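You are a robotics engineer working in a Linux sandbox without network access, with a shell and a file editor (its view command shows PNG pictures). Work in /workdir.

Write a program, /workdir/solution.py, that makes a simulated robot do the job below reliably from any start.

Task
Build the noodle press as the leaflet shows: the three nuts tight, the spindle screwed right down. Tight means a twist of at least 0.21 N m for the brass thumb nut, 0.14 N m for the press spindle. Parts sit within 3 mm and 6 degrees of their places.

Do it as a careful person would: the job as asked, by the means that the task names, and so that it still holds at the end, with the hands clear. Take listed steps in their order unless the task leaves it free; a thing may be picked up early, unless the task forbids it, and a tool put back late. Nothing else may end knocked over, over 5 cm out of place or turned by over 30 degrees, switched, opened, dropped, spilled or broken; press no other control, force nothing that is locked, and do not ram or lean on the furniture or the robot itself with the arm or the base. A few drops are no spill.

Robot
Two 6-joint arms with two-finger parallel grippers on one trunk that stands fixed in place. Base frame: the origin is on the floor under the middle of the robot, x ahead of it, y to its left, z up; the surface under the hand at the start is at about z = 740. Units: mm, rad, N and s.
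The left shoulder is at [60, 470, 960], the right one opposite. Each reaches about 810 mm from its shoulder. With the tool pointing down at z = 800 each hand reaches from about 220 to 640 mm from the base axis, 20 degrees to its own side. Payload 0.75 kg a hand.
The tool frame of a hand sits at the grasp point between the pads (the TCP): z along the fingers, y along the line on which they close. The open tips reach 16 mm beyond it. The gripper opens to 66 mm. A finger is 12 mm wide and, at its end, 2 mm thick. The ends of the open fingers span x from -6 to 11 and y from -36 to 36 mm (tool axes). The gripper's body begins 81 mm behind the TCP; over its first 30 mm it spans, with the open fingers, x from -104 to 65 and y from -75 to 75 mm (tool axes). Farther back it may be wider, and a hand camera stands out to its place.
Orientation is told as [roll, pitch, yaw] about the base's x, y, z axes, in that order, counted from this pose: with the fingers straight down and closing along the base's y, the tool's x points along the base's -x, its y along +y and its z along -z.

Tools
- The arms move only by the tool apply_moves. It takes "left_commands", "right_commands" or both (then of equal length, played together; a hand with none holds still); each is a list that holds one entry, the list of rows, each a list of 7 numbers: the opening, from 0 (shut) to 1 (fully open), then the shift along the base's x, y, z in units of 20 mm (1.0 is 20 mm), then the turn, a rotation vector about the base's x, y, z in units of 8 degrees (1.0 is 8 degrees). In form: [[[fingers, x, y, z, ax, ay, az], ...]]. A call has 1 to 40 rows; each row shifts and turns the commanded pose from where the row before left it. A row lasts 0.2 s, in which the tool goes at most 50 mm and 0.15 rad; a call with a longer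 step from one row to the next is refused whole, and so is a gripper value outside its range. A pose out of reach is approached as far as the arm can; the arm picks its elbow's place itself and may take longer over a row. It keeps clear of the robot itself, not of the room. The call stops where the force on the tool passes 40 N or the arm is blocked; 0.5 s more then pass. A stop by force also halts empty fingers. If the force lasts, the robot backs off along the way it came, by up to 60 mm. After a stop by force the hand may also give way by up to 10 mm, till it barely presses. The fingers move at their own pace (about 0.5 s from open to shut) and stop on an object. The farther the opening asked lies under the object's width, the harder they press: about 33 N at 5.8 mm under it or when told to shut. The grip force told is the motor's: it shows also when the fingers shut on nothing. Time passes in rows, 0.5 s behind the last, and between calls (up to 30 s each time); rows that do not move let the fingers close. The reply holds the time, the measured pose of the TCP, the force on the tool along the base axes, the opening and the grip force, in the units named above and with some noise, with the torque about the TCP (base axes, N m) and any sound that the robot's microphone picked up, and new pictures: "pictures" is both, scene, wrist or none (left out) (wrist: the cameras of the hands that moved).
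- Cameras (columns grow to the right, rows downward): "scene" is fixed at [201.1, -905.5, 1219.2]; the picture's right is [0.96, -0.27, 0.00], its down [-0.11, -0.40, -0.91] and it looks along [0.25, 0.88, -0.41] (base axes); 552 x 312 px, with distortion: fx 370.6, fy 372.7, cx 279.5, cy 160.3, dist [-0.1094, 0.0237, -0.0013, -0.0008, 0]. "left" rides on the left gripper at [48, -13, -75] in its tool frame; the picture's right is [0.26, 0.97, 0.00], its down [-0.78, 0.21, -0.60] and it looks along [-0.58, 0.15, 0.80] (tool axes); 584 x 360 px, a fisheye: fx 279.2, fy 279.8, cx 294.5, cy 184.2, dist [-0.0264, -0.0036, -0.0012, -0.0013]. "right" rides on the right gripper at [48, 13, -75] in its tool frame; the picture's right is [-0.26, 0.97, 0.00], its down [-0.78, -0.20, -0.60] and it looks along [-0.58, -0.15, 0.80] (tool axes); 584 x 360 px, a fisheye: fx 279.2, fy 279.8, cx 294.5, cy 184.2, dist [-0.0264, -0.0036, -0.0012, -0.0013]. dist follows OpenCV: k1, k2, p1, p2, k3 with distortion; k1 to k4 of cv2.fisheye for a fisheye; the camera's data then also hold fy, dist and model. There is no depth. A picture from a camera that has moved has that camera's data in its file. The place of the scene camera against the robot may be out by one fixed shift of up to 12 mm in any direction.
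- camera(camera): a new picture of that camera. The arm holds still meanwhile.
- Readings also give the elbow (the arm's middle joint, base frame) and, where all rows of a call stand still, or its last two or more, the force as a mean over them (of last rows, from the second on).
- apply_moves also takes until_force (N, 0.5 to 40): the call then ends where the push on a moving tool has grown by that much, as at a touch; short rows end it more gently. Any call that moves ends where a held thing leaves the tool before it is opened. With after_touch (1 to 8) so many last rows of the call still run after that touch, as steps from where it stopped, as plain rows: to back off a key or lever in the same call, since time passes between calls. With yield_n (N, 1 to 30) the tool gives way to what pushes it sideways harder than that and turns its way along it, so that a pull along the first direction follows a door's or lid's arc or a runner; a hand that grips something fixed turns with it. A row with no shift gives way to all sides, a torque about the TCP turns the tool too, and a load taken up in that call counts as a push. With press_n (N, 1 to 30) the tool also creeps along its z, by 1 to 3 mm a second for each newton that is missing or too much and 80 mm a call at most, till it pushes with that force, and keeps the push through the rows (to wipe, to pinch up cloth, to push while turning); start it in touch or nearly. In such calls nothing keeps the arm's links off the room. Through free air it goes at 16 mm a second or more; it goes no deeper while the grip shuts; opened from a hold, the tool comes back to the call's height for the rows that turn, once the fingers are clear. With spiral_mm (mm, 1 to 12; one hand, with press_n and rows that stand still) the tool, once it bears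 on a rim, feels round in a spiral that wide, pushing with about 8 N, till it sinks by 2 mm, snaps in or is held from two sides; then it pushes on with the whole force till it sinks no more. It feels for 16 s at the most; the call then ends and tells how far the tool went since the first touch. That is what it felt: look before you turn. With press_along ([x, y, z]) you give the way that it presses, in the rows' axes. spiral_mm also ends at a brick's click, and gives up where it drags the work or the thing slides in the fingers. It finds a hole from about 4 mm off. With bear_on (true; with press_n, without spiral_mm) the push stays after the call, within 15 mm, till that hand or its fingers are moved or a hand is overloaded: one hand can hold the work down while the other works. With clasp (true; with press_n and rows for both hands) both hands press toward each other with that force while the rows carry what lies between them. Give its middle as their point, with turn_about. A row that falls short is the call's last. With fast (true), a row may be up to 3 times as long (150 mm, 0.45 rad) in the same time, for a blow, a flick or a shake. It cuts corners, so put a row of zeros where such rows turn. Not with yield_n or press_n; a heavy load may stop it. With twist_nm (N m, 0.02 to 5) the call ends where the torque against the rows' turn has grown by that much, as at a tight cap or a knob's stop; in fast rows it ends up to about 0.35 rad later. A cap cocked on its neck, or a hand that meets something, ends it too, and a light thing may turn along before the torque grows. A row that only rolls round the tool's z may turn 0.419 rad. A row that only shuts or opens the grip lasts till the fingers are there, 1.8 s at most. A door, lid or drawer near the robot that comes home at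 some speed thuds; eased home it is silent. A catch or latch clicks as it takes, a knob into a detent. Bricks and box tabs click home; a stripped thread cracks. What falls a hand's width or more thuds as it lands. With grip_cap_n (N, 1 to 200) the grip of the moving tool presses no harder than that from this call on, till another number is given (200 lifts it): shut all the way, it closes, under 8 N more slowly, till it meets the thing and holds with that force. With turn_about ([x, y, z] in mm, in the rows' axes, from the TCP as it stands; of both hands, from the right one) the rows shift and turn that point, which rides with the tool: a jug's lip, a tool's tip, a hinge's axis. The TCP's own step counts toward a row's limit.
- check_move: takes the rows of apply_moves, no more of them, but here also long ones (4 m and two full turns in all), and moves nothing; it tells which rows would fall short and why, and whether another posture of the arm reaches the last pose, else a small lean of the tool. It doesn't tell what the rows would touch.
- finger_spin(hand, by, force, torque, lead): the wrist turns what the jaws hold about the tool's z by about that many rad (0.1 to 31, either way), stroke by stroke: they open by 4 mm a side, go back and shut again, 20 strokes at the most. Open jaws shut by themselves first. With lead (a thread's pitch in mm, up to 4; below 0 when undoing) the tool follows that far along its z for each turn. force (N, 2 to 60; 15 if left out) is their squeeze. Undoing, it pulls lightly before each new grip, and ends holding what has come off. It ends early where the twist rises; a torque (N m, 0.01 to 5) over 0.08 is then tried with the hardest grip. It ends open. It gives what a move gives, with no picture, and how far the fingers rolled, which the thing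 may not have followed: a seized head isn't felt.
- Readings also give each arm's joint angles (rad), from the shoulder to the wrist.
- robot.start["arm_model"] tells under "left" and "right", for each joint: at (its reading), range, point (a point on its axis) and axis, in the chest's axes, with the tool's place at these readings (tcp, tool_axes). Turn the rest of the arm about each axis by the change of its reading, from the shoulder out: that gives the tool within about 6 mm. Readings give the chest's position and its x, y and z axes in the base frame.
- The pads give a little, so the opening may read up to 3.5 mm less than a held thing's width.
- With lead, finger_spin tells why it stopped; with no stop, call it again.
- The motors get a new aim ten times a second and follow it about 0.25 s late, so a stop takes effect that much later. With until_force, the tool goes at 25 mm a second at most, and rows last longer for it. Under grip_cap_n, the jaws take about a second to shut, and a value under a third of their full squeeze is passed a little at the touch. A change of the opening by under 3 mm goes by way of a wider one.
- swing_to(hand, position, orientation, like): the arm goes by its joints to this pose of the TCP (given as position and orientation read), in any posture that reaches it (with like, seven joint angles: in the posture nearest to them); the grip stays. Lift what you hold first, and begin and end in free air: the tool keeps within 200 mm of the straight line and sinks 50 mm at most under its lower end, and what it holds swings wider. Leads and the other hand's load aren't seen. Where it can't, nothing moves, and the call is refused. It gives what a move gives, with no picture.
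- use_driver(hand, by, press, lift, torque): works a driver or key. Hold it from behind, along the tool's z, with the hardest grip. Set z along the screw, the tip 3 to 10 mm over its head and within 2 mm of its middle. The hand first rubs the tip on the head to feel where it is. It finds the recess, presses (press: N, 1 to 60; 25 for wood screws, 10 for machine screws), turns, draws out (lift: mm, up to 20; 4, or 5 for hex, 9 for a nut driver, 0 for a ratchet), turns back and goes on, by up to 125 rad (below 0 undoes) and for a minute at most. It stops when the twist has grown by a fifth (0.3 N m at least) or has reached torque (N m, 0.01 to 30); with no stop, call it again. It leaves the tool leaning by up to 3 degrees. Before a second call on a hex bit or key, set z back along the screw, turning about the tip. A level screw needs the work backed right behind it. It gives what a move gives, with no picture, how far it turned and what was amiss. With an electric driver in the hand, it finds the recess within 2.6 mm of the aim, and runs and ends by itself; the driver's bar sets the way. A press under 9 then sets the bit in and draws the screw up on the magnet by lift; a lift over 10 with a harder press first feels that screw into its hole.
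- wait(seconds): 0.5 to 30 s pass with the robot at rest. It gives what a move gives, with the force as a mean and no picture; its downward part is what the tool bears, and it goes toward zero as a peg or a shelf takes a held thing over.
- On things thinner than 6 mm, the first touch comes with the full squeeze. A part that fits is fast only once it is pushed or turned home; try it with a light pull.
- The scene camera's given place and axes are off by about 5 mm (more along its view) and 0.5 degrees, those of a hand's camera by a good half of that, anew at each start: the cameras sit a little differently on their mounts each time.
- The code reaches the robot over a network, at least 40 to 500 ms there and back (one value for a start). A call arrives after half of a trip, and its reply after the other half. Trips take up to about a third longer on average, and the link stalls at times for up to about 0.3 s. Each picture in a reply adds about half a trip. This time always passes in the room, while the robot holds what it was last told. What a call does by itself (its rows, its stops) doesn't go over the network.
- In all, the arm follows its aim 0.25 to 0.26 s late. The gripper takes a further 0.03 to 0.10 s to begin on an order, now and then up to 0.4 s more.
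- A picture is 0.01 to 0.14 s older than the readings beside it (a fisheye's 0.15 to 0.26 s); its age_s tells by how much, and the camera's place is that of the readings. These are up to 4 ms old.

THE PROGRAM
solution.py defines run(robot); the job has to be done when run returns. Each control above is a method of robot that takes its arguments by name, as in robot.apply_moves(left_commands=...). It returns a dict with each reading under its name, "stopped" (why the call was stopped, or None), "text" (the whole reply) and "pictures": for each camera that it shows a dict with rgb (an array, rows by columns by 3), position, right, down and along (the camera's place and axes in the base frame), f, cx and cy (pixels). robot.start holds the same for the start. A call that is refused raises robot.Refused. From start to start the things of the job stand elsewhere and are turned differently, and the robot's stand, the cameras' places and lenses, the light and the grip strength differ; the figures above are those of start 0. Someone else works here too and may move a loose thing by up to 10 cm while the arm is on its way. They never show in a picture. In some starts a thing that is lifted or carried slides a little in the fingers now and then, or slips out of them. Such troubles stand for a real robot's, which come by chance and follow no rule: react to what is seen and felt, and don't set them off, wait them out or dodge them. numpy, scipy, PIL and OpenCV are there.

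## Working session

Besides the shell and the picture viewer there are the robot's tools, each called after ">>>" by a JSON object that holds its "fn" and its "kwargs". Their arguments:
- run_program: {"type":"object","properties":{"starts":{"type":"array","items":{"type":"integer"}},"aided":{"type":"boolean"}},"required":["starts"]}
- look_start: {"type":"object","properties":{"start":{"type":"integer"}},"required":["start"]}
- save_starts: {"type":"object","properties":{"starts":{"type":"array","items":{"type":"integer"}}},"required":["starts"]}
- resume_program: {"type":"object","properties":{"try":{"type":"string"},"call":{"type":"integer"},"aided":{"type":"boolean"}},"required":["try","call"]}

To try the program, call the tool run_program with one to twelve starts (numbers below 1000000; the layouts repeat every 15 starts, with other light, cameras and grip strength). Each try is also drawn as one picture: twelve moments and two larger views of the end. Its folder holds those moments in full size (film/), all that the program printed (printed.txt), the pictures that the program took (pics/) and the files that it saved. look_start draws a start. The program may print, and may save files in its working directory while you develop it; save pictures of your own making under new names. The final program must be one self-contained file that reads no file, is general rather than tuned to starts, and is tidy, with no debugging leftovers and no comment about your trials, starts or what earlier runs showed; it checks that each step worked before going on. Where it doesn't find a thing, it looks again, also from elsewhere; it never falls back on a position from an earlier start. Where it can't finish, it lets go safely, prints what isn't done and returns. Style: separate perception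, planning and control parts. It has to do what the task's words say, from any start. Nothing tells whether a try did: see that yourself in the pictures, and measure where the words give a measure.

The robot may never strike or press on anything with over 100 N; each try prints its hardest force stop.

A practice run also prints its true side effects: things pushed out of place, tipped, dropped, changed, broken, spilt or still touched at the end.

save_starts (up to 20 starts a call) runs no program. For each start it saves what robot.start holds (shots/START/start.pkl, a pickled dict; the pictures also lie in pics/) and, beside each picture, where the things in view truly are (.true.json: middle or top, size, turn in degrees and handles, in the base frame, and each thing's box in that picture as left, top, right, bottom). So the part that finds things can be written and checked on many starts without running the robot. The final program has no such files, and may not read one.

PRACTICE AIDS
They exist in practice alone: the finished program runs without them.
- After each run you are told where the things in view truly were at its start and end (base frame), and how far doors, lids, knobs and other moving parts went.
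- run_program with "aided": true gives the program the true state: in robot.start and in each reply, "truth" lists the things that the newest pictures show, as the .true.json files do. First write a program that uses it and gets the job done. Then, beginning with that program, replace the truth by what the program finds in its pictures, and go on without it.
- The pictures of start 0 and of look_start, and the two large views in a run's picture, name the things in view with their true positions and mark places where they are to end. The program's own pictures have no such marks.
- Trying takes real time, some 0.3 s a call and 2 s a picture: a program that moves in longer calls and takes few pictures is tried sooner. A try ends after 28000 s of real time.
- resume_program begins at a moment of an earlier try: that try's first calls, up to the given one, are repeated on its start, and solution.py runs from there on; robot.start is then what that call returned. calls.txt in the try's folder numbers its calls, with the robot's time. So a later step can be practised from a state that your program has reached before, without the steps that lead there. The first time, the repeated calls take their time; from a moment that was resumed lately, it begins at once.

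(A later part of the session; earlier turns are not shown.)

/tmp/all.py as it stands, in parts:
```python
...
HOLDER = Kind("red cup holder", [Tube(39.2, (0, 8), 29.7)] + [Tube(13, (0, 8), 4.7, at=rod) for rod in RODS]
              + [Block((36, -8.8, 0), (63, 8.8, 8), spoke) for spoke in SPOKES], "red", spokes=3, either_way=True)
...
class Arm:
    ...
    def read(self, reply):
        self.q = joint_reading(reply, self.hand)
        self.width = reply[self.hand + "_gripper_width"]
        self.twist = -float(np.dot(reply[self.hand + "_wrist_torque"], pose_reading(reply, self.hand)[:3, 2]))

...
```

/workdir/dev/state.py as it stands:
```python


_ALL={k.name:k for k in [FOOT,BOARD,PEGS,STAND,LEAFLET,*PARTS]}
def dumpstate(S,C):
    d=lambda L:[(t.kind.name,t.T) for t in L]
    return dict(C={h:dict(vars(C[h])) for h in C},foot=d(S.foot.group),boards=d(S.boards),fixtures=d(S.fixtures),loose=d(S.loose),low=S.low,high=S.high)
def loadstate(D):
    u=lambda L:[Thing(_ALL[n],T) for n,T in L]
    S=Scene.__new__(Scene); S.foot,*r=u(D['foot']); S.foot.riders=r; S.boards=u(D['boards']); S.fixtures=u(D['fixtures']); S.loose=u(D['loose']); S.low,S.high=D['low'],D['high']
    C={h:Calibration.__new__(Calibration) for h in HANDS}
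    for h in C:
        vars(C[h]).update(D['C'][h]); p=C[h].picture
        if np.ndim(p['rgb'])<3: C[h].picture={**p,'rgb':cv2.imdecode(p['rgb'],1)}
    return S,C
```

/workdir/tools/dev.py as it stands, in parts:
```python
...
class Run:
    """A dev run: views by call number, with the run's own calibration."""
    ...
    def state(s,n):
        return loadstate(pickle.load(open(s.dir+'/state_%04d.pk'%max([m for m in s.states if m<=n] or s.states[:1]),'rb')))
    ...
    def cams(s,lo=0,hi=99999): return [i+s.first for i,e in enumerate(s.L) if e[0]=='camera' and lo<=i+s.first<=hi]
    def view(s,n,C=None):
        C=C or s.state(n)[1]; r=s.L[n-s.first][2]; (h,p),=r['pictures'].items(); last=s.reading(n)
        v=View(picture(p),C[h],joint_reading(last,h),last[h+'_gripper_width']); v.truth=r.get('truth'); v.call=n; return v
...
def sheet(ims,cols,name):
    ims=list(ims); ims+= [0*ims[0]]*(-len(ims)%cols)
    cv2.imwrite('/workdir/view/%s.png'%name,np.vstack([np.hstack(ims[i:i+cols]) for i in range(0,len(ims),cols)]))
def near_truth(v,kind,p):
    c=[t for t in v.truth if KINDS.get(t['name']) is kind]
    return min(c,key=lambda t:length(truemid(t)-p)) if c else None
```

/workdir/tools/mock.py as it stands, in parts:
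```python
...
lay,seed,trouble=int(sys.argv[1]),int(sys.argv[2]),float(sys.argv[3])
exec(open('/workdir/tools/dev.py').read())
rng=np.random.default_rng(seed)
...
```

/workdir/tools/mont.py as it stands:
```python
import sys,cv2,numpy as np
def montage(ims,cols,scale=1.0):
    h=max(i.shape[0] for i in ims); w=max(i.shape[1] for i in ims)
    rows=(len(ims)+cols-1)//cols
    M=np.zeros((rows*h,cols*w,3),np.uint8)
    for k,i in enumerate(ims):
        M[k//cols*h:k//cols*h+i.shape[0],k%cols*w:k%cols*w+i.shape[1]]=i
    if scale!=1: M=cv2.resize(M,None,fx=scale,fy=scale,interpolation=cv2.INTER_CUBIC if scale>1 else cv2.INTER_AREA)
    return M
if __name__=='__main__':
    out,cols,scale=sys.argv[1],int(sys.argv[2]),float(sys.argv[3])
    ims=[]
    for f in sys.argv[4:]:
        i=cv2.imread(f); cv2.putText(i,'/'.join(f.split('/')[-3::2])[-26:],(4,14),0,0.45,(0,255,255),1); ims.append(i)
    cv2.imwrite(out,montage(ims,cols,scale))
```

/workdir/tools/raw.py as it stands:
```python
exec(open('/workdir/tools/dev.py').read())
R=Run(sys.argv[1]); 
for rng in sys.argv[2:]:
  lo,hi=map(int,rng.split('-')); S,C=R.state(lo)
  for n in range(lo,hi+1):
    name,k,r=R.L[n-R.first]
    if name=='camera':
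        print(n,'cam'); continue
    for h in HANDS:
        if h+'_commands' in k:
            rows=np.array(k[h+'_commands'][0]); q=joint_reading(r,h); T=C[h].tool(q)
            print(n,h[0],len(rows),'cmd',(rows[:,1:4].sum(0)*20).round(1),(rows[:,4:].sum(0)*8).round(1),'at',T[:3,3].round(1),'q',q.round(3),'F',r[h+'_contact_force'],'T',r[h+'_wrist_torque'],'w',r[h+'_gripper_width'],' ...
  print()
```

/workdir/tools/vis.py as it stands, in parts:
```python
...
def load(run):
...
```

```bash
cd /workdir && python tools/tr.py 022_start102 192-236 | cut -c1-165
```

```text
194 493s track 0.65 foot (352.9,-96.1,814.4) t0.5 err(-2.1,-0.1,0.4) t0
194 493s seated 0.33 long (410.4,-54.8,783) t0.6 err(-1.6,0.2,0) t0 gap (0.3,0.4,0.2)(-0.4,-0.8,0)
194 493s state, cpu 82
194 493s CARRY left holder (607.9,250.5,754) t0.0 err(-0.2,-0.1,0) t0 lean 12>12 w17 to (353,-96,813) drop 0
196 500s track 0.73 holder (606.3,251.9,756.6) t0.0 err(-1.8,1.2,2.6) t0
202 513s close True w17.7 miss (1.4,-0.3,4.8)(-0.2,-0.6,0.1)
203 520s enter
204 520s held 0.13 holder (353.1,-95.4,902.7) t2.1 err(21,-12.9,43.7) t48 slid (-0.9,1.1,-0.5)(-1.9,0.9,-8.3)
204 520s held 0.13 holder (353.1,-95.4,902.7) t2.1 err(21,-12.9,43.7) t48 slid (-0.9,1.1,-0.5)(-1.9,0.9,-8.3)
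204 520s track 0.55 foot (352.7,-96.4,812.6) t0.1 err(-2.3,-0.4,-1.4) t0
204 520s seat gap (0.9,-0.5,-87.1)(-1.2,-0.4,0.4) miss (-0.9,-0.1,-6.6)(0.7,0.3,0) w17.7
208 533s push, miss (0.1,1.4,0.7)(0.2,0.1,-0.1)
209 535s wiggle, miss (0.4,-0.3,4.7)(-0.4,0,0.2)
211 539s held 0.12 holder (352.8,-95.1,893.1) t1.4 err(18.8,-13.7,52.1) t48 slid (-1.3,-1,-7.1)(-1.2,-1.2,-6.6)
211 539s held 0.12 holder (352.8,-95.1,893.1) t1.4 err(18.8,-13.7,52.1) t48 slid (-1.3,-1,-7.1)(-1.2,-1.2,-6.6)
211 539s track 0.57 foot (352.5,-96.5,813) t0.2 err(-2.5,-0.5,-1) t0
211 539s seat gap (-1,-2.1,-70.6)(0.3,0.3,-0.4) miss (0.7,1.3,2.3)(-0.2,-0.2,0.4) w17.7
211 539s entered
212 543s wiggle, miss (0.9,-0.3,7.4)(-0.8,-0.3,0.2)
213 547s wiggle, miss (-0.9,1.2,8.1)(-0.8,-0.1,0.4)
215 552s wiggle, miss (10.2,2.6,7.1)(-0.6,-0.9,1.2)
216 556s wiggle, miss (10.5,4.7,7.6)(-0.4,-0.8,1.2)
218 562s wiggle, miss (10.6,0.6,20.2)(-1.5,-1.1,1.1)
219 565s wiggle, miss (10.8,2.8,19.8)(-2.2,-1.5,0.9)
221 570s let go, miss (10.5,3.6,7.7)(-0.5,-0.6,1.2) w17.5
224 574s track 0.74 foot (352.9,-96.4,812.9) t0.2 err(-2.1,-0.4,-1.1) t0
224 574s seated 0.07 holder (352.4,-96.5,817.8) t1.1 err(21.2,-21,17.8) t59 gap (-0.5,0,2.6)(0.1,0.9,-0.2)
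224 574s !! SETBACK the holder does not sit in its place
224 574s RECOVER [352.9 -96.1 814.4]
235 600s track 0.67 foot (353.7,-98.9,815.2) t0.1 err(-1.3,-2.9,1.2) t0
235 600s track 0.47 dish (355.5,-98.1,765.8) t0.4 err(-0.5,-4.1,1.8) t0
235 600s track 0.11 holder (352.4,-96.5,817.8) t1.1 err(21.2,-21,17.8) t59
235 600s track 0.66 nut (450.4,65.9,757.6) t8.3 err(0.4,-1.1,0.6) t0
235 600s track 0.61 short (277.3,-214.8,762.9) t0.0 err(-0.7,-3.8,0.9) t0
235 600s hint 0.12 holder (352.2,-96.8,813.2) t0.8 err(21,-21.4,13.2) t59 gap (-1.5,2,-3.8)(0.7,0.4,0.2)
```

```bash
cd /workdir && export OPENBLAS_NUM_THREADS=1 && cat > /tmp/a.py <<'E'
exec(open('/workdir/tools/dev.py').read())
R=Run('022_start102'); S,C=R.state(200)
ims=[]
for n in R.cams(195,236):
    v=R.view(n,C); im=v.rgb[...,::-1].copy(); cv2.putText(im,str(n),(4,16),0,.55,(0,255,255),1); ims.append(im)
    t=near_truth(v,HOLDER,np.array([350,-90,850.])); print(n,t and (t['centre'],t['tilt'],t['yaw']))
sheet(ims[:12],3,'a')
E
python /tmp/a.py
```

```text
196 ([623.0, 260.0, 754.0], 0, -58.0)
204 ([348.0, -75.0, 859.0], 48, -65.0)
211 ([350.0, -74.0, 841.0], 48, -65.0)
224 ([348.0, -70.0, 800.0], 59, -72.0)
229 ([348.0, -70.0, 800.0], 59, -72.0)
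231 ([348.0, -70.0, 800.0], 59, -72.0)
233 ([348.0, -70.0, 800.0], 59, -72.0)
235 ([348.0, -70.0, 800.0], 59, -72.0)
```

View /workdir/view/a.png

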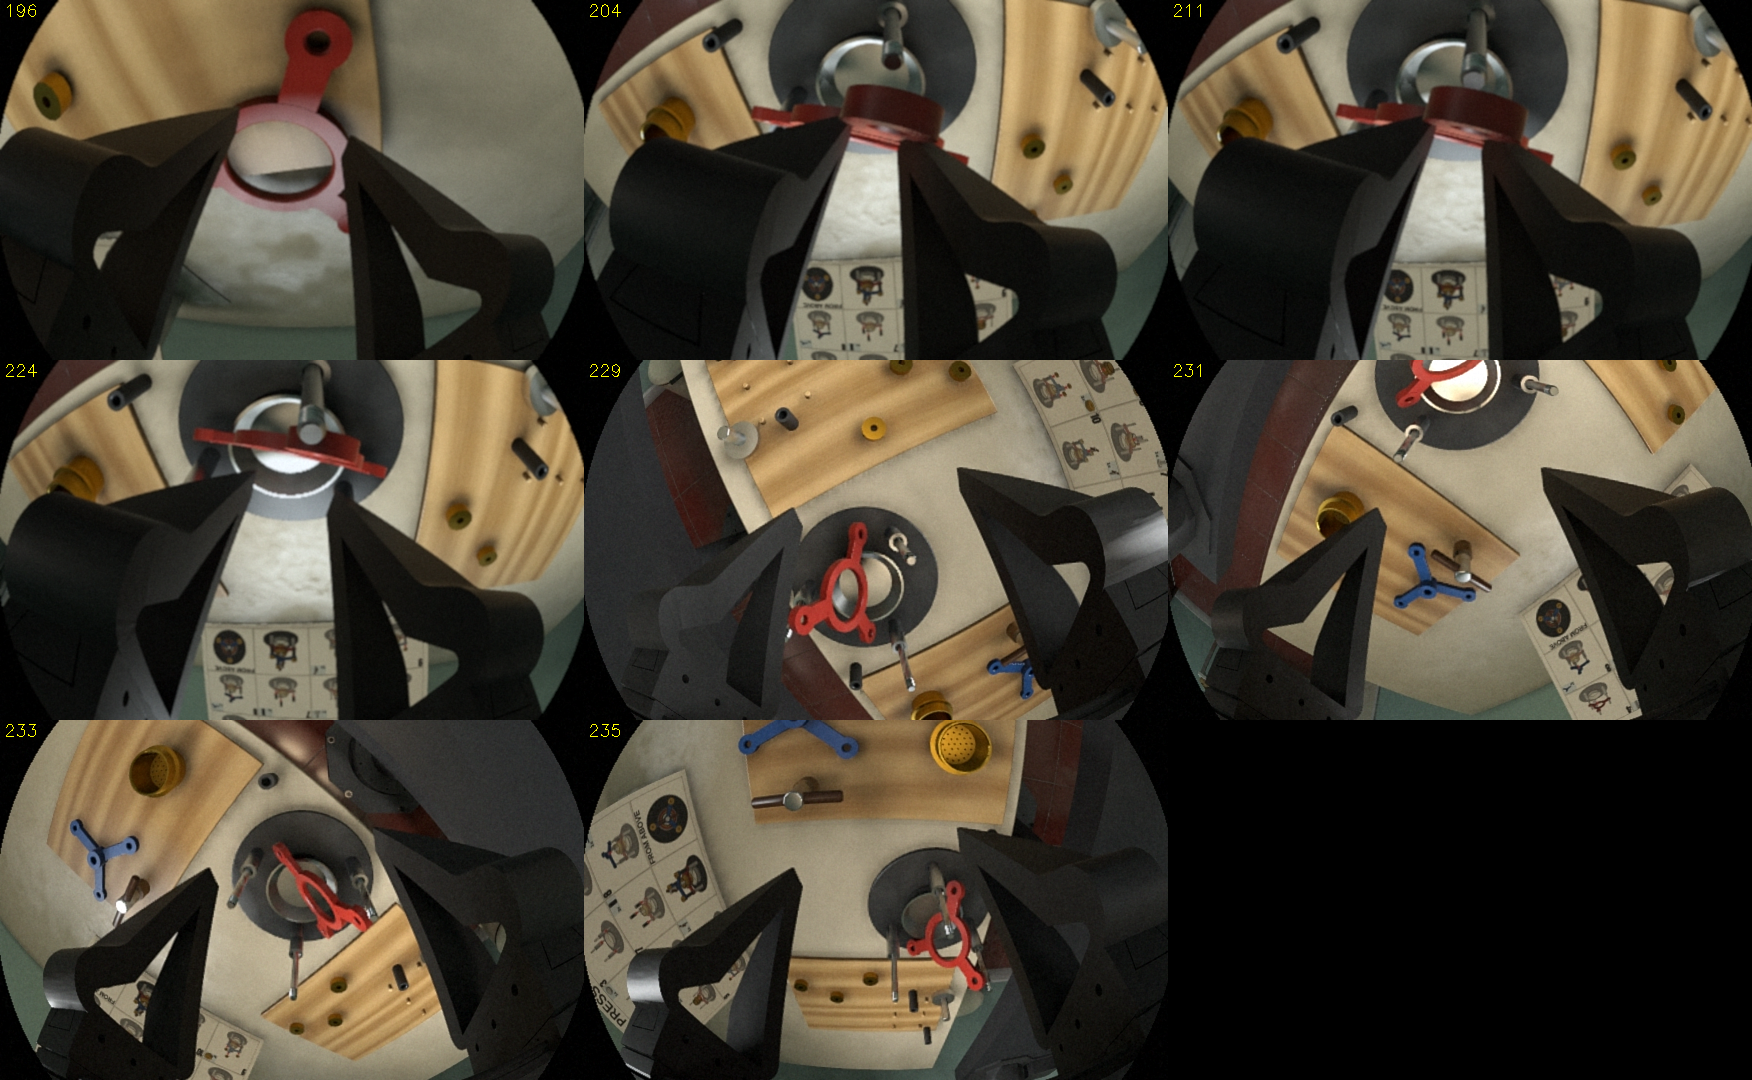

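```bash
cd /workdir && for s in 99 98; do echo "== $s"; python tools/tr.py 022_start$s 6 | grep -v "SCREW\|DRAG"; done; grep -h "CARRY.*holder" runs/02[012]_start*/trace.txt | awk '{print $(NF-4), $(NF-5)}' | sort | uniq -c
```

```text
== 99
244 612s CARRY left short (321.6,322.4,762.5) t0.0 err(2.6,-0.6,0.5) t0 lean 24>24 w18 to (413,-67,821) drop 0
253 641s push, miss (0.3,0.2,-1.1)(0.1,0.1,0)
254 644s wiggle, miss (0.5,-0.2,9.6)(-0.7,-0.5,0.1)
256 648s held 0.62 short (410.1,-63.3,908.2) t12.3 err(1.1,-2.3,0.2) t13 slid (-5.4,0.4,2.4)(-0.8,-11.6,0.3)
256 648s track 0.64 foot (356,-109,814.6) t0.3 err(0,-1,0.6) t0
256 648s seat gap (-1.1,1.6,-65.4)(9.9,6.7,0) miss (-1.4,2.7,6.7)(-0.5,-0.1,0.2) w17.2
256 648s entered
256 648s !! SETBACK a pose lies out of reach
256 648s RECOVER [ 356.6 -109.5 814.9]
256 648s !! SETBACK a pose lies out of reach
256 648s RECOVER [ 356.6 -109.5 814.9]
256 648s !! SETBACK a pose lies out of reach
256 648s RECOVER [ 356.6 -109.5 814.9]
256 648s !! SETBACK a pose lies out of reach
764 1772s END cpu 111 rss 250
== 98
107 270s close True w17.0 miss (-1.2,0.8,0.7)(0,0.1,-0.2)
109 277s held 0.53 long (274.2,56.7,795.6) t0.0 err(-2.8,0.7,0.6) t0 slid (-1.1,-0.1,-1.2)(0.3,0.1,0)
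111 282s let go, miss (-0.5,-0.4,3.6)(-0.2,0,-0.1) w17.0
114 286s track 0.41 long (271.5,57.2,770.2) t0.0 err(-2.5,1.2,0.2) t0
114 286s CARRY right long (271.5,57.2,770.2) t0.0 err(-2.5,1.2,0.2) t0 lean 12>12 w18 to (448,-62,752) drop 15
117 297s track 0.34 long (272.1,53.1,769.6) t0.0 err(-1.9,-2.9,-0.4) t0
117 297s !! SETBACK the long is not where it was
291 730s let go, miss (0.8,-1.8,3.9)(-0.4,-0.3,-0.1) w17.2
294 734s track 0.60 short (269.8,107,758.3) t91.1 err(-2.2,1,-0.7) t90
294 734s CARRY right short (269.8,107,758.3) t91.1 err(-2.2,1,-0.7) t90 lean 41>48 w18 to (232,-82,740) DOWN drop 0
297 753s track 0.66 short (270.4,104.5,756.3) t90.2 err(-1.6,-1.5,-2.7) t90
302 764s close True w17.5 miss (-0.3,-0.3,0.2)(0,0.1,0)
304 776s stopped: led out of its reach ['04'] {}
304 776s !! SETBACK the right arm was led out of its reach
424 1032s track 0.68 foot (384.5,-31.1,814.8) t0.8 err(-3.5,0.9,0.8) t0
424 1032s seated 0.62 nut (327.2,-72.2,889.5) t0.6 err(-2.8,-0.2,-1.5) t0 gap (0.2,-1.4,-2.3)(0.4,-0.5,0)
424 1032s CARRY left nut (546.1,39.3,747.5) t0.0 err(-0.9,-1.7,0.5) t0 lean 24>24 w28 to (258,98,750) DOWN drop 0
426 1044s track 0.66 nut (543.6,41.6,746.5) t0.0 err(-3.4,0.6,-0.5) t0
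430 1053s close True w27.4 miss (1.7,-0.3,2.2)(-0.5,-0.2,-0.2)
431 1059s stopped: stopped in row 17 (left hand): the held thing left the tool ['0.01'] {}
431 1059s !! SETBACK the left arm was stopped in row 17 (left hand): the held thing left the tool
891 2008s END cpu 141 rss 249
      2 to w10
      2 w10 0>0
      9 w10 12>12
      1 w10 13>0
      6 w10 24>24
      1 w10 4>0
      1 w10 5>12
      1 w10 7>12
      2 w17 12>12
      1 w17 24>23
      1 w17 24>24
      1 w17 36>36
      1 w17 38>24
```

```bash
cd /workdir && for s in 97 104 94 101; do echo "== $s"; python tools/tr.py 022_start$s 4 | grep -v "SCREW\|DRAG"; done; python tools/tr.py 022_start102 113-126 | head; for f in runs/02[012]_start*/trace.txt; do grep -A8 "CARRY.*holder.* w17 " $f | grep "held" | head -1 | cut -c1-170; done
```

```text
== 97
292 635s CARRY left short (552.5,108.6,772.5) t0.0 err(-1.5,-3.4,0.5) t0 lean 36>36 w18 to (355,-126,822) drop 0
310 681s wiggle, miss (-0.4,1,7.9)(-0.6,-0.2,0.1)
312 685s let go, miss (-0.9,0.5,8.3)(-0.4,0,0.1) w17.4
315 688s track 0.61 foot (399.5,-71.7,815.6) t0.5 err(-5.5,-1.7,1.6) t0
315 688s seated 0.19 short (353.6,-125.6,844.4) t0.5 err(-5.4,-2.6,1.4) t0 gap (0.3,-0.9,-0.5)(0,0,0)
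315 688s !! SETBACK the short does not sit in its place
502 1129s stroke [('-2.14', '-0.23', 'w27.9', '(0,0,0)(0,0,0)')] {'twist_nm': 0.19}
502 1129s stopped: stopped in row 26 (right hand): the torque grew by the amount asked ['-0.23'] {'twist_nm': 0.19}
510 1144s close True w27.3 miss (1.1,1.7,6.6)(0.7,-0.3,0)
514 1150s stopped: stopped in row 5 (right hand): the held thing left the tool ['0.01'] {}
514 1150s !! SETBACK the right arm was stopped in row 5 (right hand): the held thing left the tool
840 1778s END cpu 115 rss 241
== 104
174 388s CARRY left holder (515.7,217.3,754) t0.0 err(3.3,0.3,0) t0 lean 24>23 w17 to (367,-94,813) drop 0
197 445s held 0.79 holder (362.9,-88.7,879.3) t14.8 err(2.2,-0.1,3.3) t14 slid (-12.4,0.5,9.9)(-1.2,-14.6,-0.8)
197 445s track 0.59 foot (361.3,-89.4,814.7) t0.6 err(0.3,-0.4,-0.3) t0
197 445s seat gap (-0.6,-0.8,-62.4)(-1,-14.4,0.2) miss (3,0.3,-15)(0.1,-0.3,0) w17.5
198 448s stopped: stopped in row 11 (left hand): the held thing left the tool ['04'] {}
198 448s !! SETBACK the left arm was stopped in row 11 (left hand): the held thing left the tool
317 698s CARRY left short (426.1,325.2,762.5) t0.0 err(3.1,0.2,0.5) t0 lean 24>24 w18 to (406,-37,820) drop 0
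332 735s wiggle, miss (1.3,-1.2,8.9)(-0.7,-0.5,0.1)
337 743s let go, miss (1.7,-1.7,3.8)(-0.8,-0.5,0.2) w16.7
340 746s track 0.62 foot (358.7,-88.9,815.1) t0.4 err(1.7,0.1,1.1) t0
340 746s seated 0.50 short (408,-38.8,842.4) t0.5 err(4,-1.8,-0.6) t0 gap (2.4,-2.7,-1.1)(0.5,0.4,0)
340 746s !! SETBACK the short does not sit in its place
791 1633s END cpu 114 rss 247
== 94
63 163s pulled (-8.1,32.1,0) of (-16,32,0)
66 167s track 0.77 foot (375.3,-20,812.4) t0.1 err(-2.7,-1,-1.6) t0
66 167s CARRY right dish (381.4,-416.9,760.7) t10.4 err(-5.6,12.1,-0.3) t17 lean 18>27 w3 to (375,-20,751) drop 0
68 175s track 0.29 dish (379.3,-428.6,760.6) t9.5 err(-7.7,0.4,-0.4) t17
68 175s !! SETBACK the dish is not where it was
166 433s let go, miss (1.4,-3.1,5.1)(-0.5,-0.5,-0.2) w17.5
169 436s track 0.59 long (272.2,88.9,770) t0.0 err(-2.8,3.9,0) t0
169 436s CARRY right long (272.2,88.9,770) t0.0 err(-2.8,3.9,0) t0 lean 12>12 w18 to (412,-75,753) drop 15
172 452s track 0.36 long (272.7,82.4,767.5) t0.0 err(-2.3,-2.6,-2.5) t0
172 452s !! SETBACK the long is not where it was
593 1471s stroke [('-2.03', '-0.29', 'w27.2', '(0,0,0)(0,0,0)')] {'twist_nm': 0.19}
593 1471s stopped: stopped in row 25 (left hand): the torque grew by the amount asked ['-0.29'] {'twist_nm': 0.19}
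601 1488s close True w27.2 miss (0.1,-3.1,9.1)(-0.6,-0.4,0)
602 1490s stopped: stopped in row 5 (left hand): the held thing left the tool ['0.02'] {}
602 1490s !! SETBACK the left arm was stopped in row 5 (left hand): the held thing left the tool
871 2091s END cpu 129 rss 247
== 101
276 704s CARRY right bridge (604,-403.8,762.1) t0.0 err(7.3,1.7,0.1) t0 lean 12>12 w30 to (362,-111,867) drop 0
279 715s track 0.70 bridge (602.4,-404.4,761.3) t0.0 err(5.7,1,-0.7) t0
283 726s close True w30.2 miss (0.6,0.7,1.2)(0.3,-0.4,-0.1)
284 729s stopped: stopped in row 12 (right hand): the held thing left the tool ['07'] {}
284 729s !! SETBACK the right arm was stopped in row 12 (right hand): the held thing left the tool
664 1632s END cpu 96 rss 246
113 307s track 0.75 foot (355.4,-94.5,814.8) t0.3 err(-0.6,-3.5,0.8) t0
113 307s seated 0.76 dish (357.3,-94,765.9) t0.5 err(0.3,-4,1.9) t0 gap (1.6,0.6,1.3)(0.4,0.4,0)
113 307s state, cpu 64
113 307s CARRY right long (425,-403.8,781.3) t0.0 err(0,-3.8,1.3) t0 lean 0>0 w18 to (290,-69,753) drop 20
113 307s !! SETBACK no clear way for the right arm
113 307s RECOVER [ 425. -403.8 781.3]
123 333s track 0.76 bridge (520.6,-371.1,764.5) t0.0 err(-0.4,-3.4,2.5) t0
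123 333s track 0.70 cup (344.5,-334,776.9) t0.0 err(-0.5,-4,1.9) t0
123 333s track 0.50 long (406.1,-252.7,780.9) t0.0 err(-0.9,-3.7,0.9) t0
123 333s track 0.58 long (425.1,-403.8,782) t0.0 err(0.1,-3.8,2) t0
 214  491.1     held 0.76 red cup holder (337.6,-156.1,901.0) t1.4 err(-4.0,1.3,2.0) t1 slid (-1.9,0.4,-0.7)(-0.3,-0.3,0.6)
 180  479.1     held 0.65 red cup holder (403.7,-59.7,905.2) t1.2 err(-3.5,-2.7,1.2) t1 slid (-0.1,0.6,-0.7)(-0.7,0.4,-0.1)
 381  874.0    stopped: stopped in row 33 (left hand): the held thing left the tool; the commanded pose is now the measured one ['-0.06'] {}
 204  520.8     held 0.13 red cup holder (353.1,-95.4,902.7) t2.1 err(21.0,-12.9,43.7) t48 slid (-0.9,1.1,-0.5)(-1.9,0.9,-8.3)
 183  417.7     held 0.73 red cup holder (365.0,-94.0,903.0) t1.9 err(1.6,0.7,2.0) t2 slid (-0.2,0.4,0.6)(1.0,0.1,1.0)
 321  794.1     held 0.71 red cup holder (342.9,-154.6,907.3) t1.9 err(-2.1,2.9,3.3) t1 slid (0.2,0.0,-0.7)(1.9,0.9,1.1)
```

```bash
cd /workdir && for f in runs/02[012]_start*/trace.txt; do echo "$f: $(grep -n "CARRY.*holder" $f | cut -c1-160 | awk '{printf "%s %s %s | ", $2,$(NF-6),$(NF-5)}')"; done | head -40; python tools/tr.py 022_start104 174-215 | cut -c1-160; python tools/tr.py 022_start99 256-290 | cut -c1-160
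```

```text
runs/020_start77/trace.txt: 
runs/021_start75/trace.txt: 195 lean 12>12 | 
runs/021_start76/trace.txt: 306 lean 7>12 | 
runs/021_start79/trace.txt: 214 lean 12>12 | 
runs/021_start80/trace.txt: 187 12>12 w10 | 204 lean 36>36 | 
runs/021_start81/trace.txt: 200 lean 0>0 | 
runs/021_start82/trace.txt: 169 lean 12>12 | 
runs/021_start83/trace.txt: 155 lean 12>12 | 
runs/021_start84/trace.txt: 149 lean 24>24 | 
runs/021_start86/trace.txt: 140 lean 12>12 | 
runs/021_start87/trace.txt: 210 lean 24>24 | 366 lean 38>24 | 392 lean 4>0 | 
runs/021_start88/trace.txt: 185 lean 12>12 | 
runs/021_start92/trace.txt: 150 lean 12>12 | 
runs/022_start100/trace.txt: 212 lean 12>12 | 
runs/022_start101/trace.txt: 143 lean 24>24 | 
runs/022_start102/trace.txt: 194 lean 12>12 | 
runs/022_start103/trace.txt: 201 lean 24>24 | 
runs/022_start104/trace.txt: 174 lean 24>23 | 209 lean 13>0 | 
runs/022_start91/trace.txt: 183 lean 5>12 | 
runs/022_start93/trace.txt: 163 lean 12>12 | 
runs/022_start94/trace.txt: 207 lean 12>12 | 
runs/022_start95/trace.txt: 292 12>12 w10 | 310 lean 24>24 | 
runs/022_start97/trace.txt: 200 lean 24>24 | 
runs/022_start98/trace.txt: 152 lean 0>0 | 
runs/022_start99/trace.txt: 157 lean 24>24 | 
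174 388s track 0.58 foot (367.3,-94.2,815) t0.6 err(3.3,-3.2,1) t0
174 388s seated 0.37 long (390.8,-160.2,784.3) t0.4 err(1.8,-3.2,1.3) t0 gap (-2.6,-1.1,1.6)(-0.3,-0.9,0)
174 388s state, cpu 63
174 388s CARRY left holder (515.7,217.3,754) t0.0 err(3.3,0.3,0) t0 lean 24>23 w17 to (367,-94,813) drop 0
177 404s track 0.74 holder (514.8,216.7,753.3) t0.0 err(2.4,-0.3,-0.7) t0
181 411s close True w17.5 miss (2.3,-1.1,6.2)(-0.5,-0.6,0)
182 417s enter
183 417s held 0.73 holder (365,-94,903) t1.9 err(1.6,0.7,2) t2 slid (-0.2,0.4,0.6)(1,0.1,1)
183 417s track 0.57 foot (364.6,-91.9,814.3) t0.6 err(0.6,-0.9,0.3) t0
183 417s seat gap (-0.4,1.9,-86.5)(-1.9,-0.2,-1.1) miss (-2.1,1,-5.4)(0.2,0.6,-0.3) w17.5
185 423s push, miss (0.4,-0.3,-0.5)(0,-0.1,0.1)
186 425s wiggle, miss (0.2,0.2,5)(0,-0.1,0.3)
188 428s held 0.74 holder (365.9,-91,885.4) t7.5 err(1.2,-0.4,2.4) t8 slid (-3.1,0.3,5.4)(-0.2,-7.2,0.3)
188 428s track 0.60 foot (364.8,-92.3,814.7) t0.6 err(0.8,-1.3,0.7) t0
188 428s seat gap (-0.6,-1.3,-68.5)(-0.6,-7,0.3) miss (0.9,0.3,6.4)(-0.6,-0.1,0.4) w17.5
188 428s wiggle, miss (0.9,0.3,6.4)(-0.6,-0.1,0.4)
190 432s held 0.75 holder (365.9,-91.7,886.6) t10.2 err(1.2,-0.1,3.6) t10 slid (-1.4,0.1,2)(-0.4,-2.7,-0.3)
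190 432s track 0.60 foot (364.5,-92,814.6) t0.6 err(0.5,-1,0.6) t0
190 432s seat gap (-0.7,-0.3,-69.8)(-0.5,-9.8,0.2) miss (1.2,-0.2,9.9)(-0.7,-0.2,0.4) w17.7
190 432s wiggle, miss (1.2,-0.2,9.9)(-0.7,-0.2,0.4)
192 437s held 0.74 holder (366.1,-91.3,878.4) t13.7 err(1.4,0.3,3.4) t14 slid (-2.1,0,2.7)(0.1,-3.6,0.1)
192 437s track 0.55 foot (364.4,-92,814.6) t0.5 err(0.4,-1,0.6) t0
192 437s seat gap (-0.7,-0.8,-61.6)(-1.3,-13.3,0.4) miss (2,0.4,5)(-0.6,-0.3,0.3) w17.7
194 439s held 0.75 holder (363.4,-88.5,880.3) t16.5 err(1.4,-0.1,4.3) t16 slid (-1,0.8,1.4)(-1.7,-1.3,-0.4)
194 439s track 0.55 foot (361.6,-89.5,814.8) t0.5 err(0.6,-0.5,0.8) t0
194 439s seat gap (-0.7,-1.1,-63.4)(-1.7,-16,0.6) miss (0.4,3.3,-13.8)(1.3,1,-0.2) w17.7
197 445s held 0.79 holder (362.9,-88.7,879.3) t14.8 err(2.2,-0.1,3.3) t14 slid (-12.4,0.5,9.9)(-1.2,-14.6,-0.8)
197 445s track 0.59 foot (361.3,-89.4,814.7) t0.6 err(0.3,-0.4,-0.3) t0
197 445s seat gap (-0.6,-0.8,-62.4)(-1,-14.4,0.2) miss (3,0.3,-15)(0.1,-0.3,0) w17.5
198 448s stopped: stopped in row 11 (left hand): the held thing left the tool ['04'] {}
198 448s !! SETBACK the left arm was stopped in row 11 (left hand): the held thing left the tool
198 448s RECOVER [367.3 -94.2 815. ]
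209 477s track 0.46 foot (359.6,-91.6,814.8) t0.3 err(2.6,-2.6,0.8) t0
209 477s track 0.51 dish (359.9,-90.1,766.2) t1.5 err(1.9,-3.1,2.2) t0
209 477s track 0.68 cup (340.2,-257.7,775.7) t0.0 err(2.2,-3.7,0.7) t0
209 477s track 0.48 piston (325.5,34.3,781.4) t0.0 err(1.5,-1.7,0.4) t0
209 477s hint 0.73 holder (360.7,-91.8,876.5) t12.8 err(2.4,-2.4,3.5) t13 gap (0,-0.1,59.6)(1.9,12.6,-0.3)
209 477s state, cpu 73
209 477s CARRY right holder (360.7,-91.8,876.5) t12.8 err(2.4,-2.4,3.5) t13 lean 13>0 w10 to (360,-92,813) drop 0
211 488s track 0.77 holder (360.4,-91.7,876.3) t12.5 err(2.1,-2.4,3.3) t13
256 648s held 0.62 short (410.1,-63.3,908.2) t12.3 err(1.1,-2.3,0.2) t13 slid (-5.4,0.4,2.4)(-0.8,-11.6,0.3)
256 648s track 0.64 foot (356,-109,814.6) t0.3 err(0,-1,0.6) t0
256 648s seat gap (-1.1,1.6,-65.4)(9.9,6.7,0) miss (-1.4,2.7,6.7)(-0.5,-0.1,0.2) w17.2
256 648s entered
256 648s !! SETBACK a pose lies out of reach
256 648s RECOVER [ 356.6 -109.5 814.9]
256 648s !! SETBACK a pose lies out of reach
256 648s RECOVER [ 356.6 -109.5 814.9]
256 648s !! SETBACK a pose lies out of reach
256 648s RECOVER [ 356.6 -109.5 814.9]
256 648s !! SETBACK a pose lies out of reach
256 648s RECOVER [ 356.6 -109.5 814.9]
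257 653s stroke [('04', '04', 'w16.8', '(0,0,0)(0,0,0)')] {'until_force': 12}
257 653s stopped: stopped in row 20 (left hand): the force on the tool changed by as much as was asked; the commanded pose now lies on the row's line, as far al
268 679s track 0.62 foot (357.5,-110.7,815.4) t0.1 err(1.5,-2.7,1.4) t0
268 679s track 0.48 dish (358.7,-109.7,764.6) t0.2 err(1.7,-2.7,0.6) t0
268 679s track 0.58 nut (389.3,55.2,758.3) t0.0 err(2.3,-1.8,1.3) t0
268 679s track 0.56 nut (512.3,25.3,757.8) t0.0 err(2.3,-2.7,0.8) t0
268 679s hint 0.43 short (413.4,-68.2,843.8) t1.0 err(1.4,-3.2,0.8) t0 gap (0.2,-1.3,0.3)(-1,0.1,-0.1)
268 679s hint 0.03 short (371.9,-184.5,843.7) t5.8 err(-40.1,-119.5,0.7) t0 gap (3.4,-3.1,0.3)(3.1,4.9,0)
268 679s state, cpu 84
268 679s CARRY left short (533.5,335.9,749.4) t89.9 err(2.5,-1.1,0.4) t90 lean 42>48 w18 to (276,8,740) DOWN drop 0
271 699s track 0.55 short (533.4,336.1,746.8) t92.2 err(2.4,-0.9,-2.2) t90
276 710s close True w17.5 miss (-1.2,-0.6,3)(0.1,0.5,-0.1)
279 724s held 0.52 short (274.2,7,791.8) t2.1 err(-1.8,-2,-0.2) t4 slid (-0.8,-0.1,2)(0.1,3.1,-0.1)
282 731s let go, miss (0.9,-1,5.9)(-0.5,-0.2,0) w17.5
285 735s track 0.58 short (277.3,6.5,762.4) t0.0 err(0.3,-1.5,0.4) t0
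285 735s state, cpu 87
285 735s CARRY right short (277.3,6.5,762.4) t0.0 err(0.3,-1.5,0.4) t0 lean 0>0 w18 to (367,-180,821) drop 0
288 749s track 0.57 short (279,5.8,761.2) t0.0 err(2,-2.2,-0.8) t0
```

```bash
cd /workdir && python tools/tr.py 022_start97 498-530 | cut -c1-200; python tools/tr.py 022_start94 590-620 | cut -c1-200; python tools/raw.py 022_start94 593-603 | cut -c1-250;  python tools/raw.py 022_start98 303-304 | cut -c1-600
```

```text
500 1122s close True w28.0 miss (-0.7,0,-2.1)(-0.2,0.2,0)
502 1129s stroke [('-2.14', '-0.23', 'w27.9', '(0,0,0)(0,0,0)')] {'twist_nm': 0.19}
502 1129s stopped: stopped in row 26 (right hand): the torque grew by the amount asked ['-0.23'] {'twist_nm': 0.19}
510 1144s close True w27.3 miss (1.1,1.7,6.6)(0.7,-0.3,0)
514 1150s stopped: stopped in row 5 (right hand): the held thing left the tool ['0.01'] {}
514 1150s !! SETBACK the right arm was stopped in row 5 (right hand): the held thing left the tool
514 1150s RECOVER [401.1 -75.1 814.9]
525 1176s track 0.72 foot (398.7,-74.6,816.4) t0.4 err(-4.3,-4.6,2.4) t0
525 1176s state, cpu 106
525 1176s SCREW nut (373.8,-9.1,889) t0.1 err(-3.2,-5.1,6) t0
527 1183s track 0.67 foot (399,-74,814.9) t0.7 err(-4,-4,0.9) t0
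527 1183s screw 0.61 nut (373,-8.8,882.5) t0.7 err(-4,-4.8,-0.5) t0 gap (-0.4,0.1,-1)(0,0,0.1)
591 1464s close True w27.2 miss (-0.1,-1.3,4.5)(-0.4,-0.2,0)
593 1471s stroke [('-2.03', '-0.29', 'w27.2', '(0,0,0)(0,0,0)')] {'twist_nm': 0.19}
593 1471s stopped: stopped in row 25 (left hand): the torque grew by the amount asked ['-0.29'] {'twist_nm': 0.19}
601 1488s close True w27.2 miss (0.1,-3.1,9.1)(-0.6,-0.4,0)
602 1490s stopped: stopped in row 5 (left hand): the held thing left the tool ['0.02'] {}
602 1490s !! SETBACK the left arm was stopped in row 5 (left hand): the held thing left the tool
602 1490s RECOVER [375.3 -20.4 811.7]
613 1517s track 0.67 foot (374.5,-17.7,815.7) t0.4 err(-2.5,-0.7,1.7) t0
613 1517s state, cpu 119
613 1517s SCREW nut (406.2,47.3,889) t0.2 err(-2.8,2.3,6) t0
616 1529s track 0.72 foot (374.5,-14.9,814.5) t0.5 err(-2.5,2.1,0.5) t0
616 1529s screw 0.57 nut (406.2,49.2,880.8) t0.6 err(-2.8,4.2,-2.2) t0 gap (-0.1,0,-1.8)(0,0,0)
593 l 28 cmd [0. 0. 0.] [  -4.1   -5.  -315.1] at [408.6  47.8 899.6] q [ 0.87  0.77  0.92  0.01  1.46 -2.03] F [1.2, -1.4, 0.8] T [0.06, 0.05, -0.29] w 27.2 STOP
594 l 1 cmd [ 1.9 -1.5 20.5] [-1.3 -0.5  0.1] at [407.8  48.4 900. ] q [ 0.87  0.78  0.91  0.02  1.48 -2.03] F [0.3, 0.2, -15.2] T [0.02, -0.06, -0.04] w 27.2 
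595 l 1 cmd [0. 0. 0.] [0. 0. 0.] at [409.6  46.5 909.8] q [ 0.87  0.77  0.87  0.02  1.5  -2.02] F [-0.2, 0.7, -1.5] T [-0.01, -0.03, -0.03] w 48.2 
596 l 17 cmd [ 0. -0. -0.] [  0.9   7.6 274.9] at [407.8  45.9 908.9] q [0.86 0.8  0.84 0.05 1.54 2.76] F [4.8, -5.5, -0.5] T [0.02, 0.03, -0.05] w 48.2 
597 l 8 cmd [ 0. -0.  0.] [-0.  0. -0.] at [409.9  46.7 913.1] q [0.86 0.79 0.83 0.05 1.54 2.77] F [-1.7, 2.8, -1.7] T [-0.05, 0.01, 0.05] w 48.2 
598 l 8 cmd [ -2.2   0.2 -11.7] [ 0.5 -0.8 -0.5] at [406.7  47.4 900.4] q [0.87 0.78 0.89 0.03 1.49 2.77] F [1.6, -1.0, -0.6] T [0.04, 0.05, -0.02] w 48.2 
599 l 8 cmd [ 1.  -0.5 -2.8] [-0.  -0.2 -0. ] at [409.2  46.2 904.2] q [0.86 0.78 0.88 0.03 1.49 2.77] F [-1.4, 1.5, -1.2] T [0.0, 0.02, -0.04] w 48.2 
600 l 4 cmd [0. 0. 0.] [ 0.  -0.1 -3.4] at [409.8  46.  906.3] q [0.86 0.78 0.87 0.03 1.5  2.71] F [0.2, -0.1, 0.3] T [0.06, 0.02, 0.04] w 48.2 
601 l 1 cmd [0. 0. 0.] [0. 0. 0.] at [407.8  43.8 905.5] q [0.87 0.78 0.87 0.03 1.5  2.71] F [-1.3, 0.4, -0.1] T [-0.07, -0.08, 0.07] w 27.2 
602 l 5 cmd [0. 0. 0.] [ 0.1 -0.2 -8.6] at [406.   45.  908.2] q [0.87 0.78 0.86 0.03 1.51 2.57] F [-3.2, 3.9, -1.0] T [-0.07, 0.0, 0.02] w 0.0 STOP
603 l 1 cmd [0. 0. 0.] [0. 0. 0.] at [406.9  45.  907.4] q [0.87 0.78 0.87 0.03 1.51 2.57] F [3.2, -3.2, 0.7] T [-0.02, 0.05, -0.02] w 9.9 

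303 r 40 cmd [ -35.2 -181.7  136.9] [ -38.4  117.1 -130.9] at [240.3 -78.2 909.4] q [0.87 0.19 2.12 1.18 0.7  1.05] F [1.6, 3.6, -2.4] T [-0.06, -0.13, -0.01] w 17.5 
304 r 16 cmd [  -9.4  -13.8 -117.5] [-3.   8.4 -7. ] at [234.2 -92.  802.8] q [0.86 0.46 2.22 1.61 0.65 0.69] F [0.3, -0.1, 1.0] T [0.02, 0.06, 0.0] w 17.5 
```

```bash
cd /workdir && for d in runs/022_start*; do echo "$d $(stat -c %y $d/trace.txt | cut -c12-19) $(ls -tr $d/pics | head -1) $(stat -c %y $d/film.png | cut -c12-19) pics $(ls $d/pics/*.png | wc -l) first $(stat -c %y $(ls -tr $d/state_* | head -1) | cut -c12-19)"; done; python - <<'E'
import pickle
f=open('/workdir/runs/022_start98/log.pk','rb'); L=[]
while True:
    try: L.append(pickle.load(f))
    except Exception: break
for e in L[302:306]: print(e[0], e[2].get('text','')[:330].replace('\n',' | '))
E
grep -h " held " runs/02[12]_start*/trace.txt | awk '{k=$5" "$6; s=$4; n[k]++; if(s<0.22) a[k]++; else if (s<0.36) b[k]++} END{for(k in n) print k, n[k], a[k]+0, b[k]+0}'; grep " held 0\.[012]" runs/02[12]_start*/trace.txt | cut -c1-190
```

```text
runs/022_start100 16:39:09 871_right.png 00:00:00 pics 120 first 15:43:56
runs/022_start101 16:35:43 724_right.png 00:00:00 pics 106 first 15:43:40
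runs/022_start102 16:23:55 648_right.png 00:00:00 pics 264 first 15:44:05
runs/022_start103 16:35:58 822_right.png 00:00:00 pics 126 first 15:44:18
runs/022_start104 16:37:12 847_right.png 00:00:00 pics 120 first 15:44:12
runs/022_start91 17:50:56 989_right.png 00:00:00 pics 205 first 15:42:20
runs/022_start93 16:34:40 778_left.png 00:00:00 pics 100 first 15:44:17
runs/022_start94 16:49:50 931_right.png 00:00:00 pics 139 first 15:42:55
runs/022_start95 16:26:26 795_right.png 00:00:00 pics 221 first 15:44:18
runs/022_start97 16:37:46 899_right.png 00:00:00 pics 121 first 15:41:54
runs/022_start98 16:47:55 952_right.png 00:00:00 pics 134 first 15:43:45
runs/022_start99 16:40:44 822_right.png 00:00:00 pics 112 first 15:42:46
apply_moves time_s: 764.3 | left_position: [329.3, 422.2, 1029.9] | left_orientation: [0.039, -0.002, -0.138] | left_contact_force: [1.3, 0.0, -0.1] | left_mean force: [0.95, 0.17, 0.02] | left_wrist_torque: [-0.03, -0.04, -0.01] | left_gripper_width: 32.2 | left_grasp_force: 0.1 | left_joint angles: [0.204, -0.274, 0.0, 1.963, -0.038, 1.454, 0.07] | left_el
apply_moves time_s: 773.7 | left_position: [329.2, 422.3, 1030.1] | left_orientation: [0.039, -0.002, -0.138] | left_contact_force: [0.7, -1.2, -0.3] | left_wrist_torque: [-0.02, -0.02, 0.02] | left_gripper_width: 32.2 | left_grasp_force: 0.1 | left_joint angles: [0.204, -0.276, 0.0, 1.963, -0.038, 1.456, 0.07] | left_elbow: [36.1, 475.0, 1264.9] | right_pos
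apply_moves time_s: 776.0 | left_position: [329.1, 422.3, 1030.2] | left_orientation: [0.039, -0.002, -0.138] | left_contact_force: [1.8, 0.0, 0.8] | left_wrist_torque: [-0.03, -0.02, -0.04] | left_gripper_width: 32.2 | left_grasp_force: 0.0 | left_joint angles: [0.204, -0.276, 0.0, 1.963, -0.038, 1.456, 0.07] | left_elbow: [36.1, 475.0, 1264.9] | right_posi
apply_moves time_s: 781.5 | left_position: [329.1, 422.3, 1030.3] | left_orientation: [0.039, -0.002, -0.138] | left_contact_force: [0.4, -0.2, 0.3] | left_wrist_torque: [0.0, -0.01, 0.01] | left_gripper_width: 32.2 | left_grasp_force: 0.1 | left_joint angles: [0.204, -0.276, 0.0, 1.963, -0.038, 1.456, 0.07] | left_elbow: [36.1, 475.0, 1264.9] | right_positi
piston (381.9,-33.9,889.2) 1 0 0
piston (401.2,-70.2,891.8) 1 0 0
piston (384.7,-41.6,867.8) 1 0 0
piston (313.4,-28.8,865.6) 1 0 0
piston (311.7,-29.0,939.5) 1 0 0
piston (372.4,-30.7,866.3) 1 0 0
piston (372.2,-34.3,935.8) 1 0 0
piston (367.5,26.7,887.8) 1 0 0
long steel 189 0 4
catch dish 94 0 0
piston (340.0,-67.1,866.1) 1 0 0
piston (401.0,-57.2,865.7) 1 0 0
piston (399.5,-57.0,935.9) 1 0 0
piston (399.8,-72.4,864.5) 1 0 0
piston (375.8,-19.7,938.8) 1 0 0
piston (370.3,-23.6,937.1) 1 0 0
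piston (371.1,-76.8,935.7) 1 0 0
piston (466.5,-347.7,805.2) 1 0 0
piston (367.9,-22.6,891.3) 1 0 0
press spindle 41 0 0
blue bridge 48 0 0
piston (368.1,27.2,866.5) 1 0 0
piston (357.9,-110.0,866.1) 1 0 0
piston (342.7,-156.1,890.1) 1 0 0
piston (345.7,-155.0,937.2) 1 0 0
piston (370.5,29.4,932.1) 1 0 0
piston (355.1,-104.6,866.4) 1 0 0
piston (341.1,-159.4,866.2) 1 0 0
piston (373.0,-32.2,889.6) 1 0 0
piston (367.3,29.3,889.8) 1 0 0
piston (360.9,-91.4,935.7) 1 0 0
piston (389.2,-50.7,940.6) 1 0 0
piston (368.8,-21.0,932.2) 1 0 0
short black 180 0 0
piston (349.4,-97.8,866.9) 1 0 0
piston (349.2,-97.9,887.9) 1 0 0
piston (385.6,-41.9,932.4) 1 0 0
the left 13 0 0
piston (356.6,-111.5,939.4) 1 0 0
piston (398.0,-71.1,935.0) 1 0 0
piston (380.9,-29.2,886.4) 1 0 0
piston (340.2,-68.3,892.0) 1 0 0
piston (368.3,-21.0,866.5) 1 0 0
piston (384.2,-31.6,867.6) 1 0 0
piston (376.6,-16.6,891.1) 1 0 0
piston (367.6,-19.2,867.2) 1 0 0
piston (358.7,-91.3,891.9) 1 0 0
piston (363.4,-111.4,868.0) 1 0 0
piston (363.6,-109.9,937.6) 1 0 0
piston (387.6,-46.7,866.5) 1 0 0
piston (337.2,-69.9,889.8) 1 0 0
piston (401.3,-59.9,887.1) 1 0 0
piston (368.5,-26.6,941.2) 1 0 0
piston (337.1,165.1,803.0) 1 0 0
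red cup 89 4 4
piston (479.7,-379.8,803.9) 1 0 0
piston (367.3,-18.4,883.8) 1 0 0
piston (381.1,-29.8,866.4) 1 0 0
piston (466.1,-347.6,803.7) 1 0 0
piston (338.7,-160.8,934.8) 1 0 0
in row 16 0 0
piston (359.4,-108.1,891.7) 1 0 0
piston (337.7,164.1,802.0) 1 0 0
piston (369.0,30.7,867.8) 1 0 0
piston (370.7,-79.3,889.5) 1 0 0
piston (340.9,-69.5,937.2) 1 0 0
piston (348.7,-98.0,930.1) 1 0 0
piston (339.9,-67.0,934.4) 1 0 0
piston (313.8,-30.5,886.0) 1 0 0
piston (400.7,-71.5,938.5) 1 0 0
piston (375.3,-15.0,933.4) 1 0 0
piston (358.8,-91.5,867.0) 1 0 0
piston (370.4,-77.1,866.6) 1 0 0
brass cup 70 0 0
piston (344.4,-155.3,864.3) 1 0 0
piston (375.4,-15.3,864.4) 1 0 0
piston (354.4,-104.4,891.2) 1 0 0
piston (353.0,-105.3,935.6) 1 0 0
piston (480.6,-381.8,805.0) 1 0 0
piston (385.6,-40.7,889.3) 1 0 0
piston (342.5,-158.5,891.6) 1 0 0
piston (384.4,-31.6,935.3) 1 0 0
piston (363.6,-112.3,889.8) 1 0 0
piston (382.0,-32.9,938.4) 1 0 0
piston (391.0,-47.2,885.8) 1 0 0
piston (339.0,-68.2,865.8) 1 0 0
the right 3 0 0
piston (388.2,-42.5,883.3) 1 0 0
brass thumb 237 0 0
piston (367.6,24.7,932.9) 1 0 0
runs/022_start102/trace.txt: 204  520.8     held 0.13 red cup holder (353.1,-95.4,902.7) t2.1 err(21.0,-12.9,43.7) t48 slid (-0.9,1.1,-0.5)(-1.9,0.9,-8.3)
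runs/022_start102/trace.txt: 204  520.8     held 0.13 red cup holder (353.1,-95.4,902.7) t2.1 err(21.0,-12.9,43.7) t48 slid (-0.9,1.1,-0.5)(-1.9,0.9,-8.3)
runs/022_start102/trace.txt: 211  539.5     held 0.12 red cup holder (352.8,-95.1,893.1) t1.4 err(18.8,-13.7,52.1) t48 slid (-1.3,-1.0,-7.1)(-1.2,-1.2,-6.6)
runs/022_start102/trace.txt: 211  539.5     held 0.12 red cup holder (352.8,-95.1,893.1) t1.4 err(18.8,-13.7,52.1) t48 slid (-1.3,-1.0,-7.1)(-1.2,-1.2,-6.6)
```

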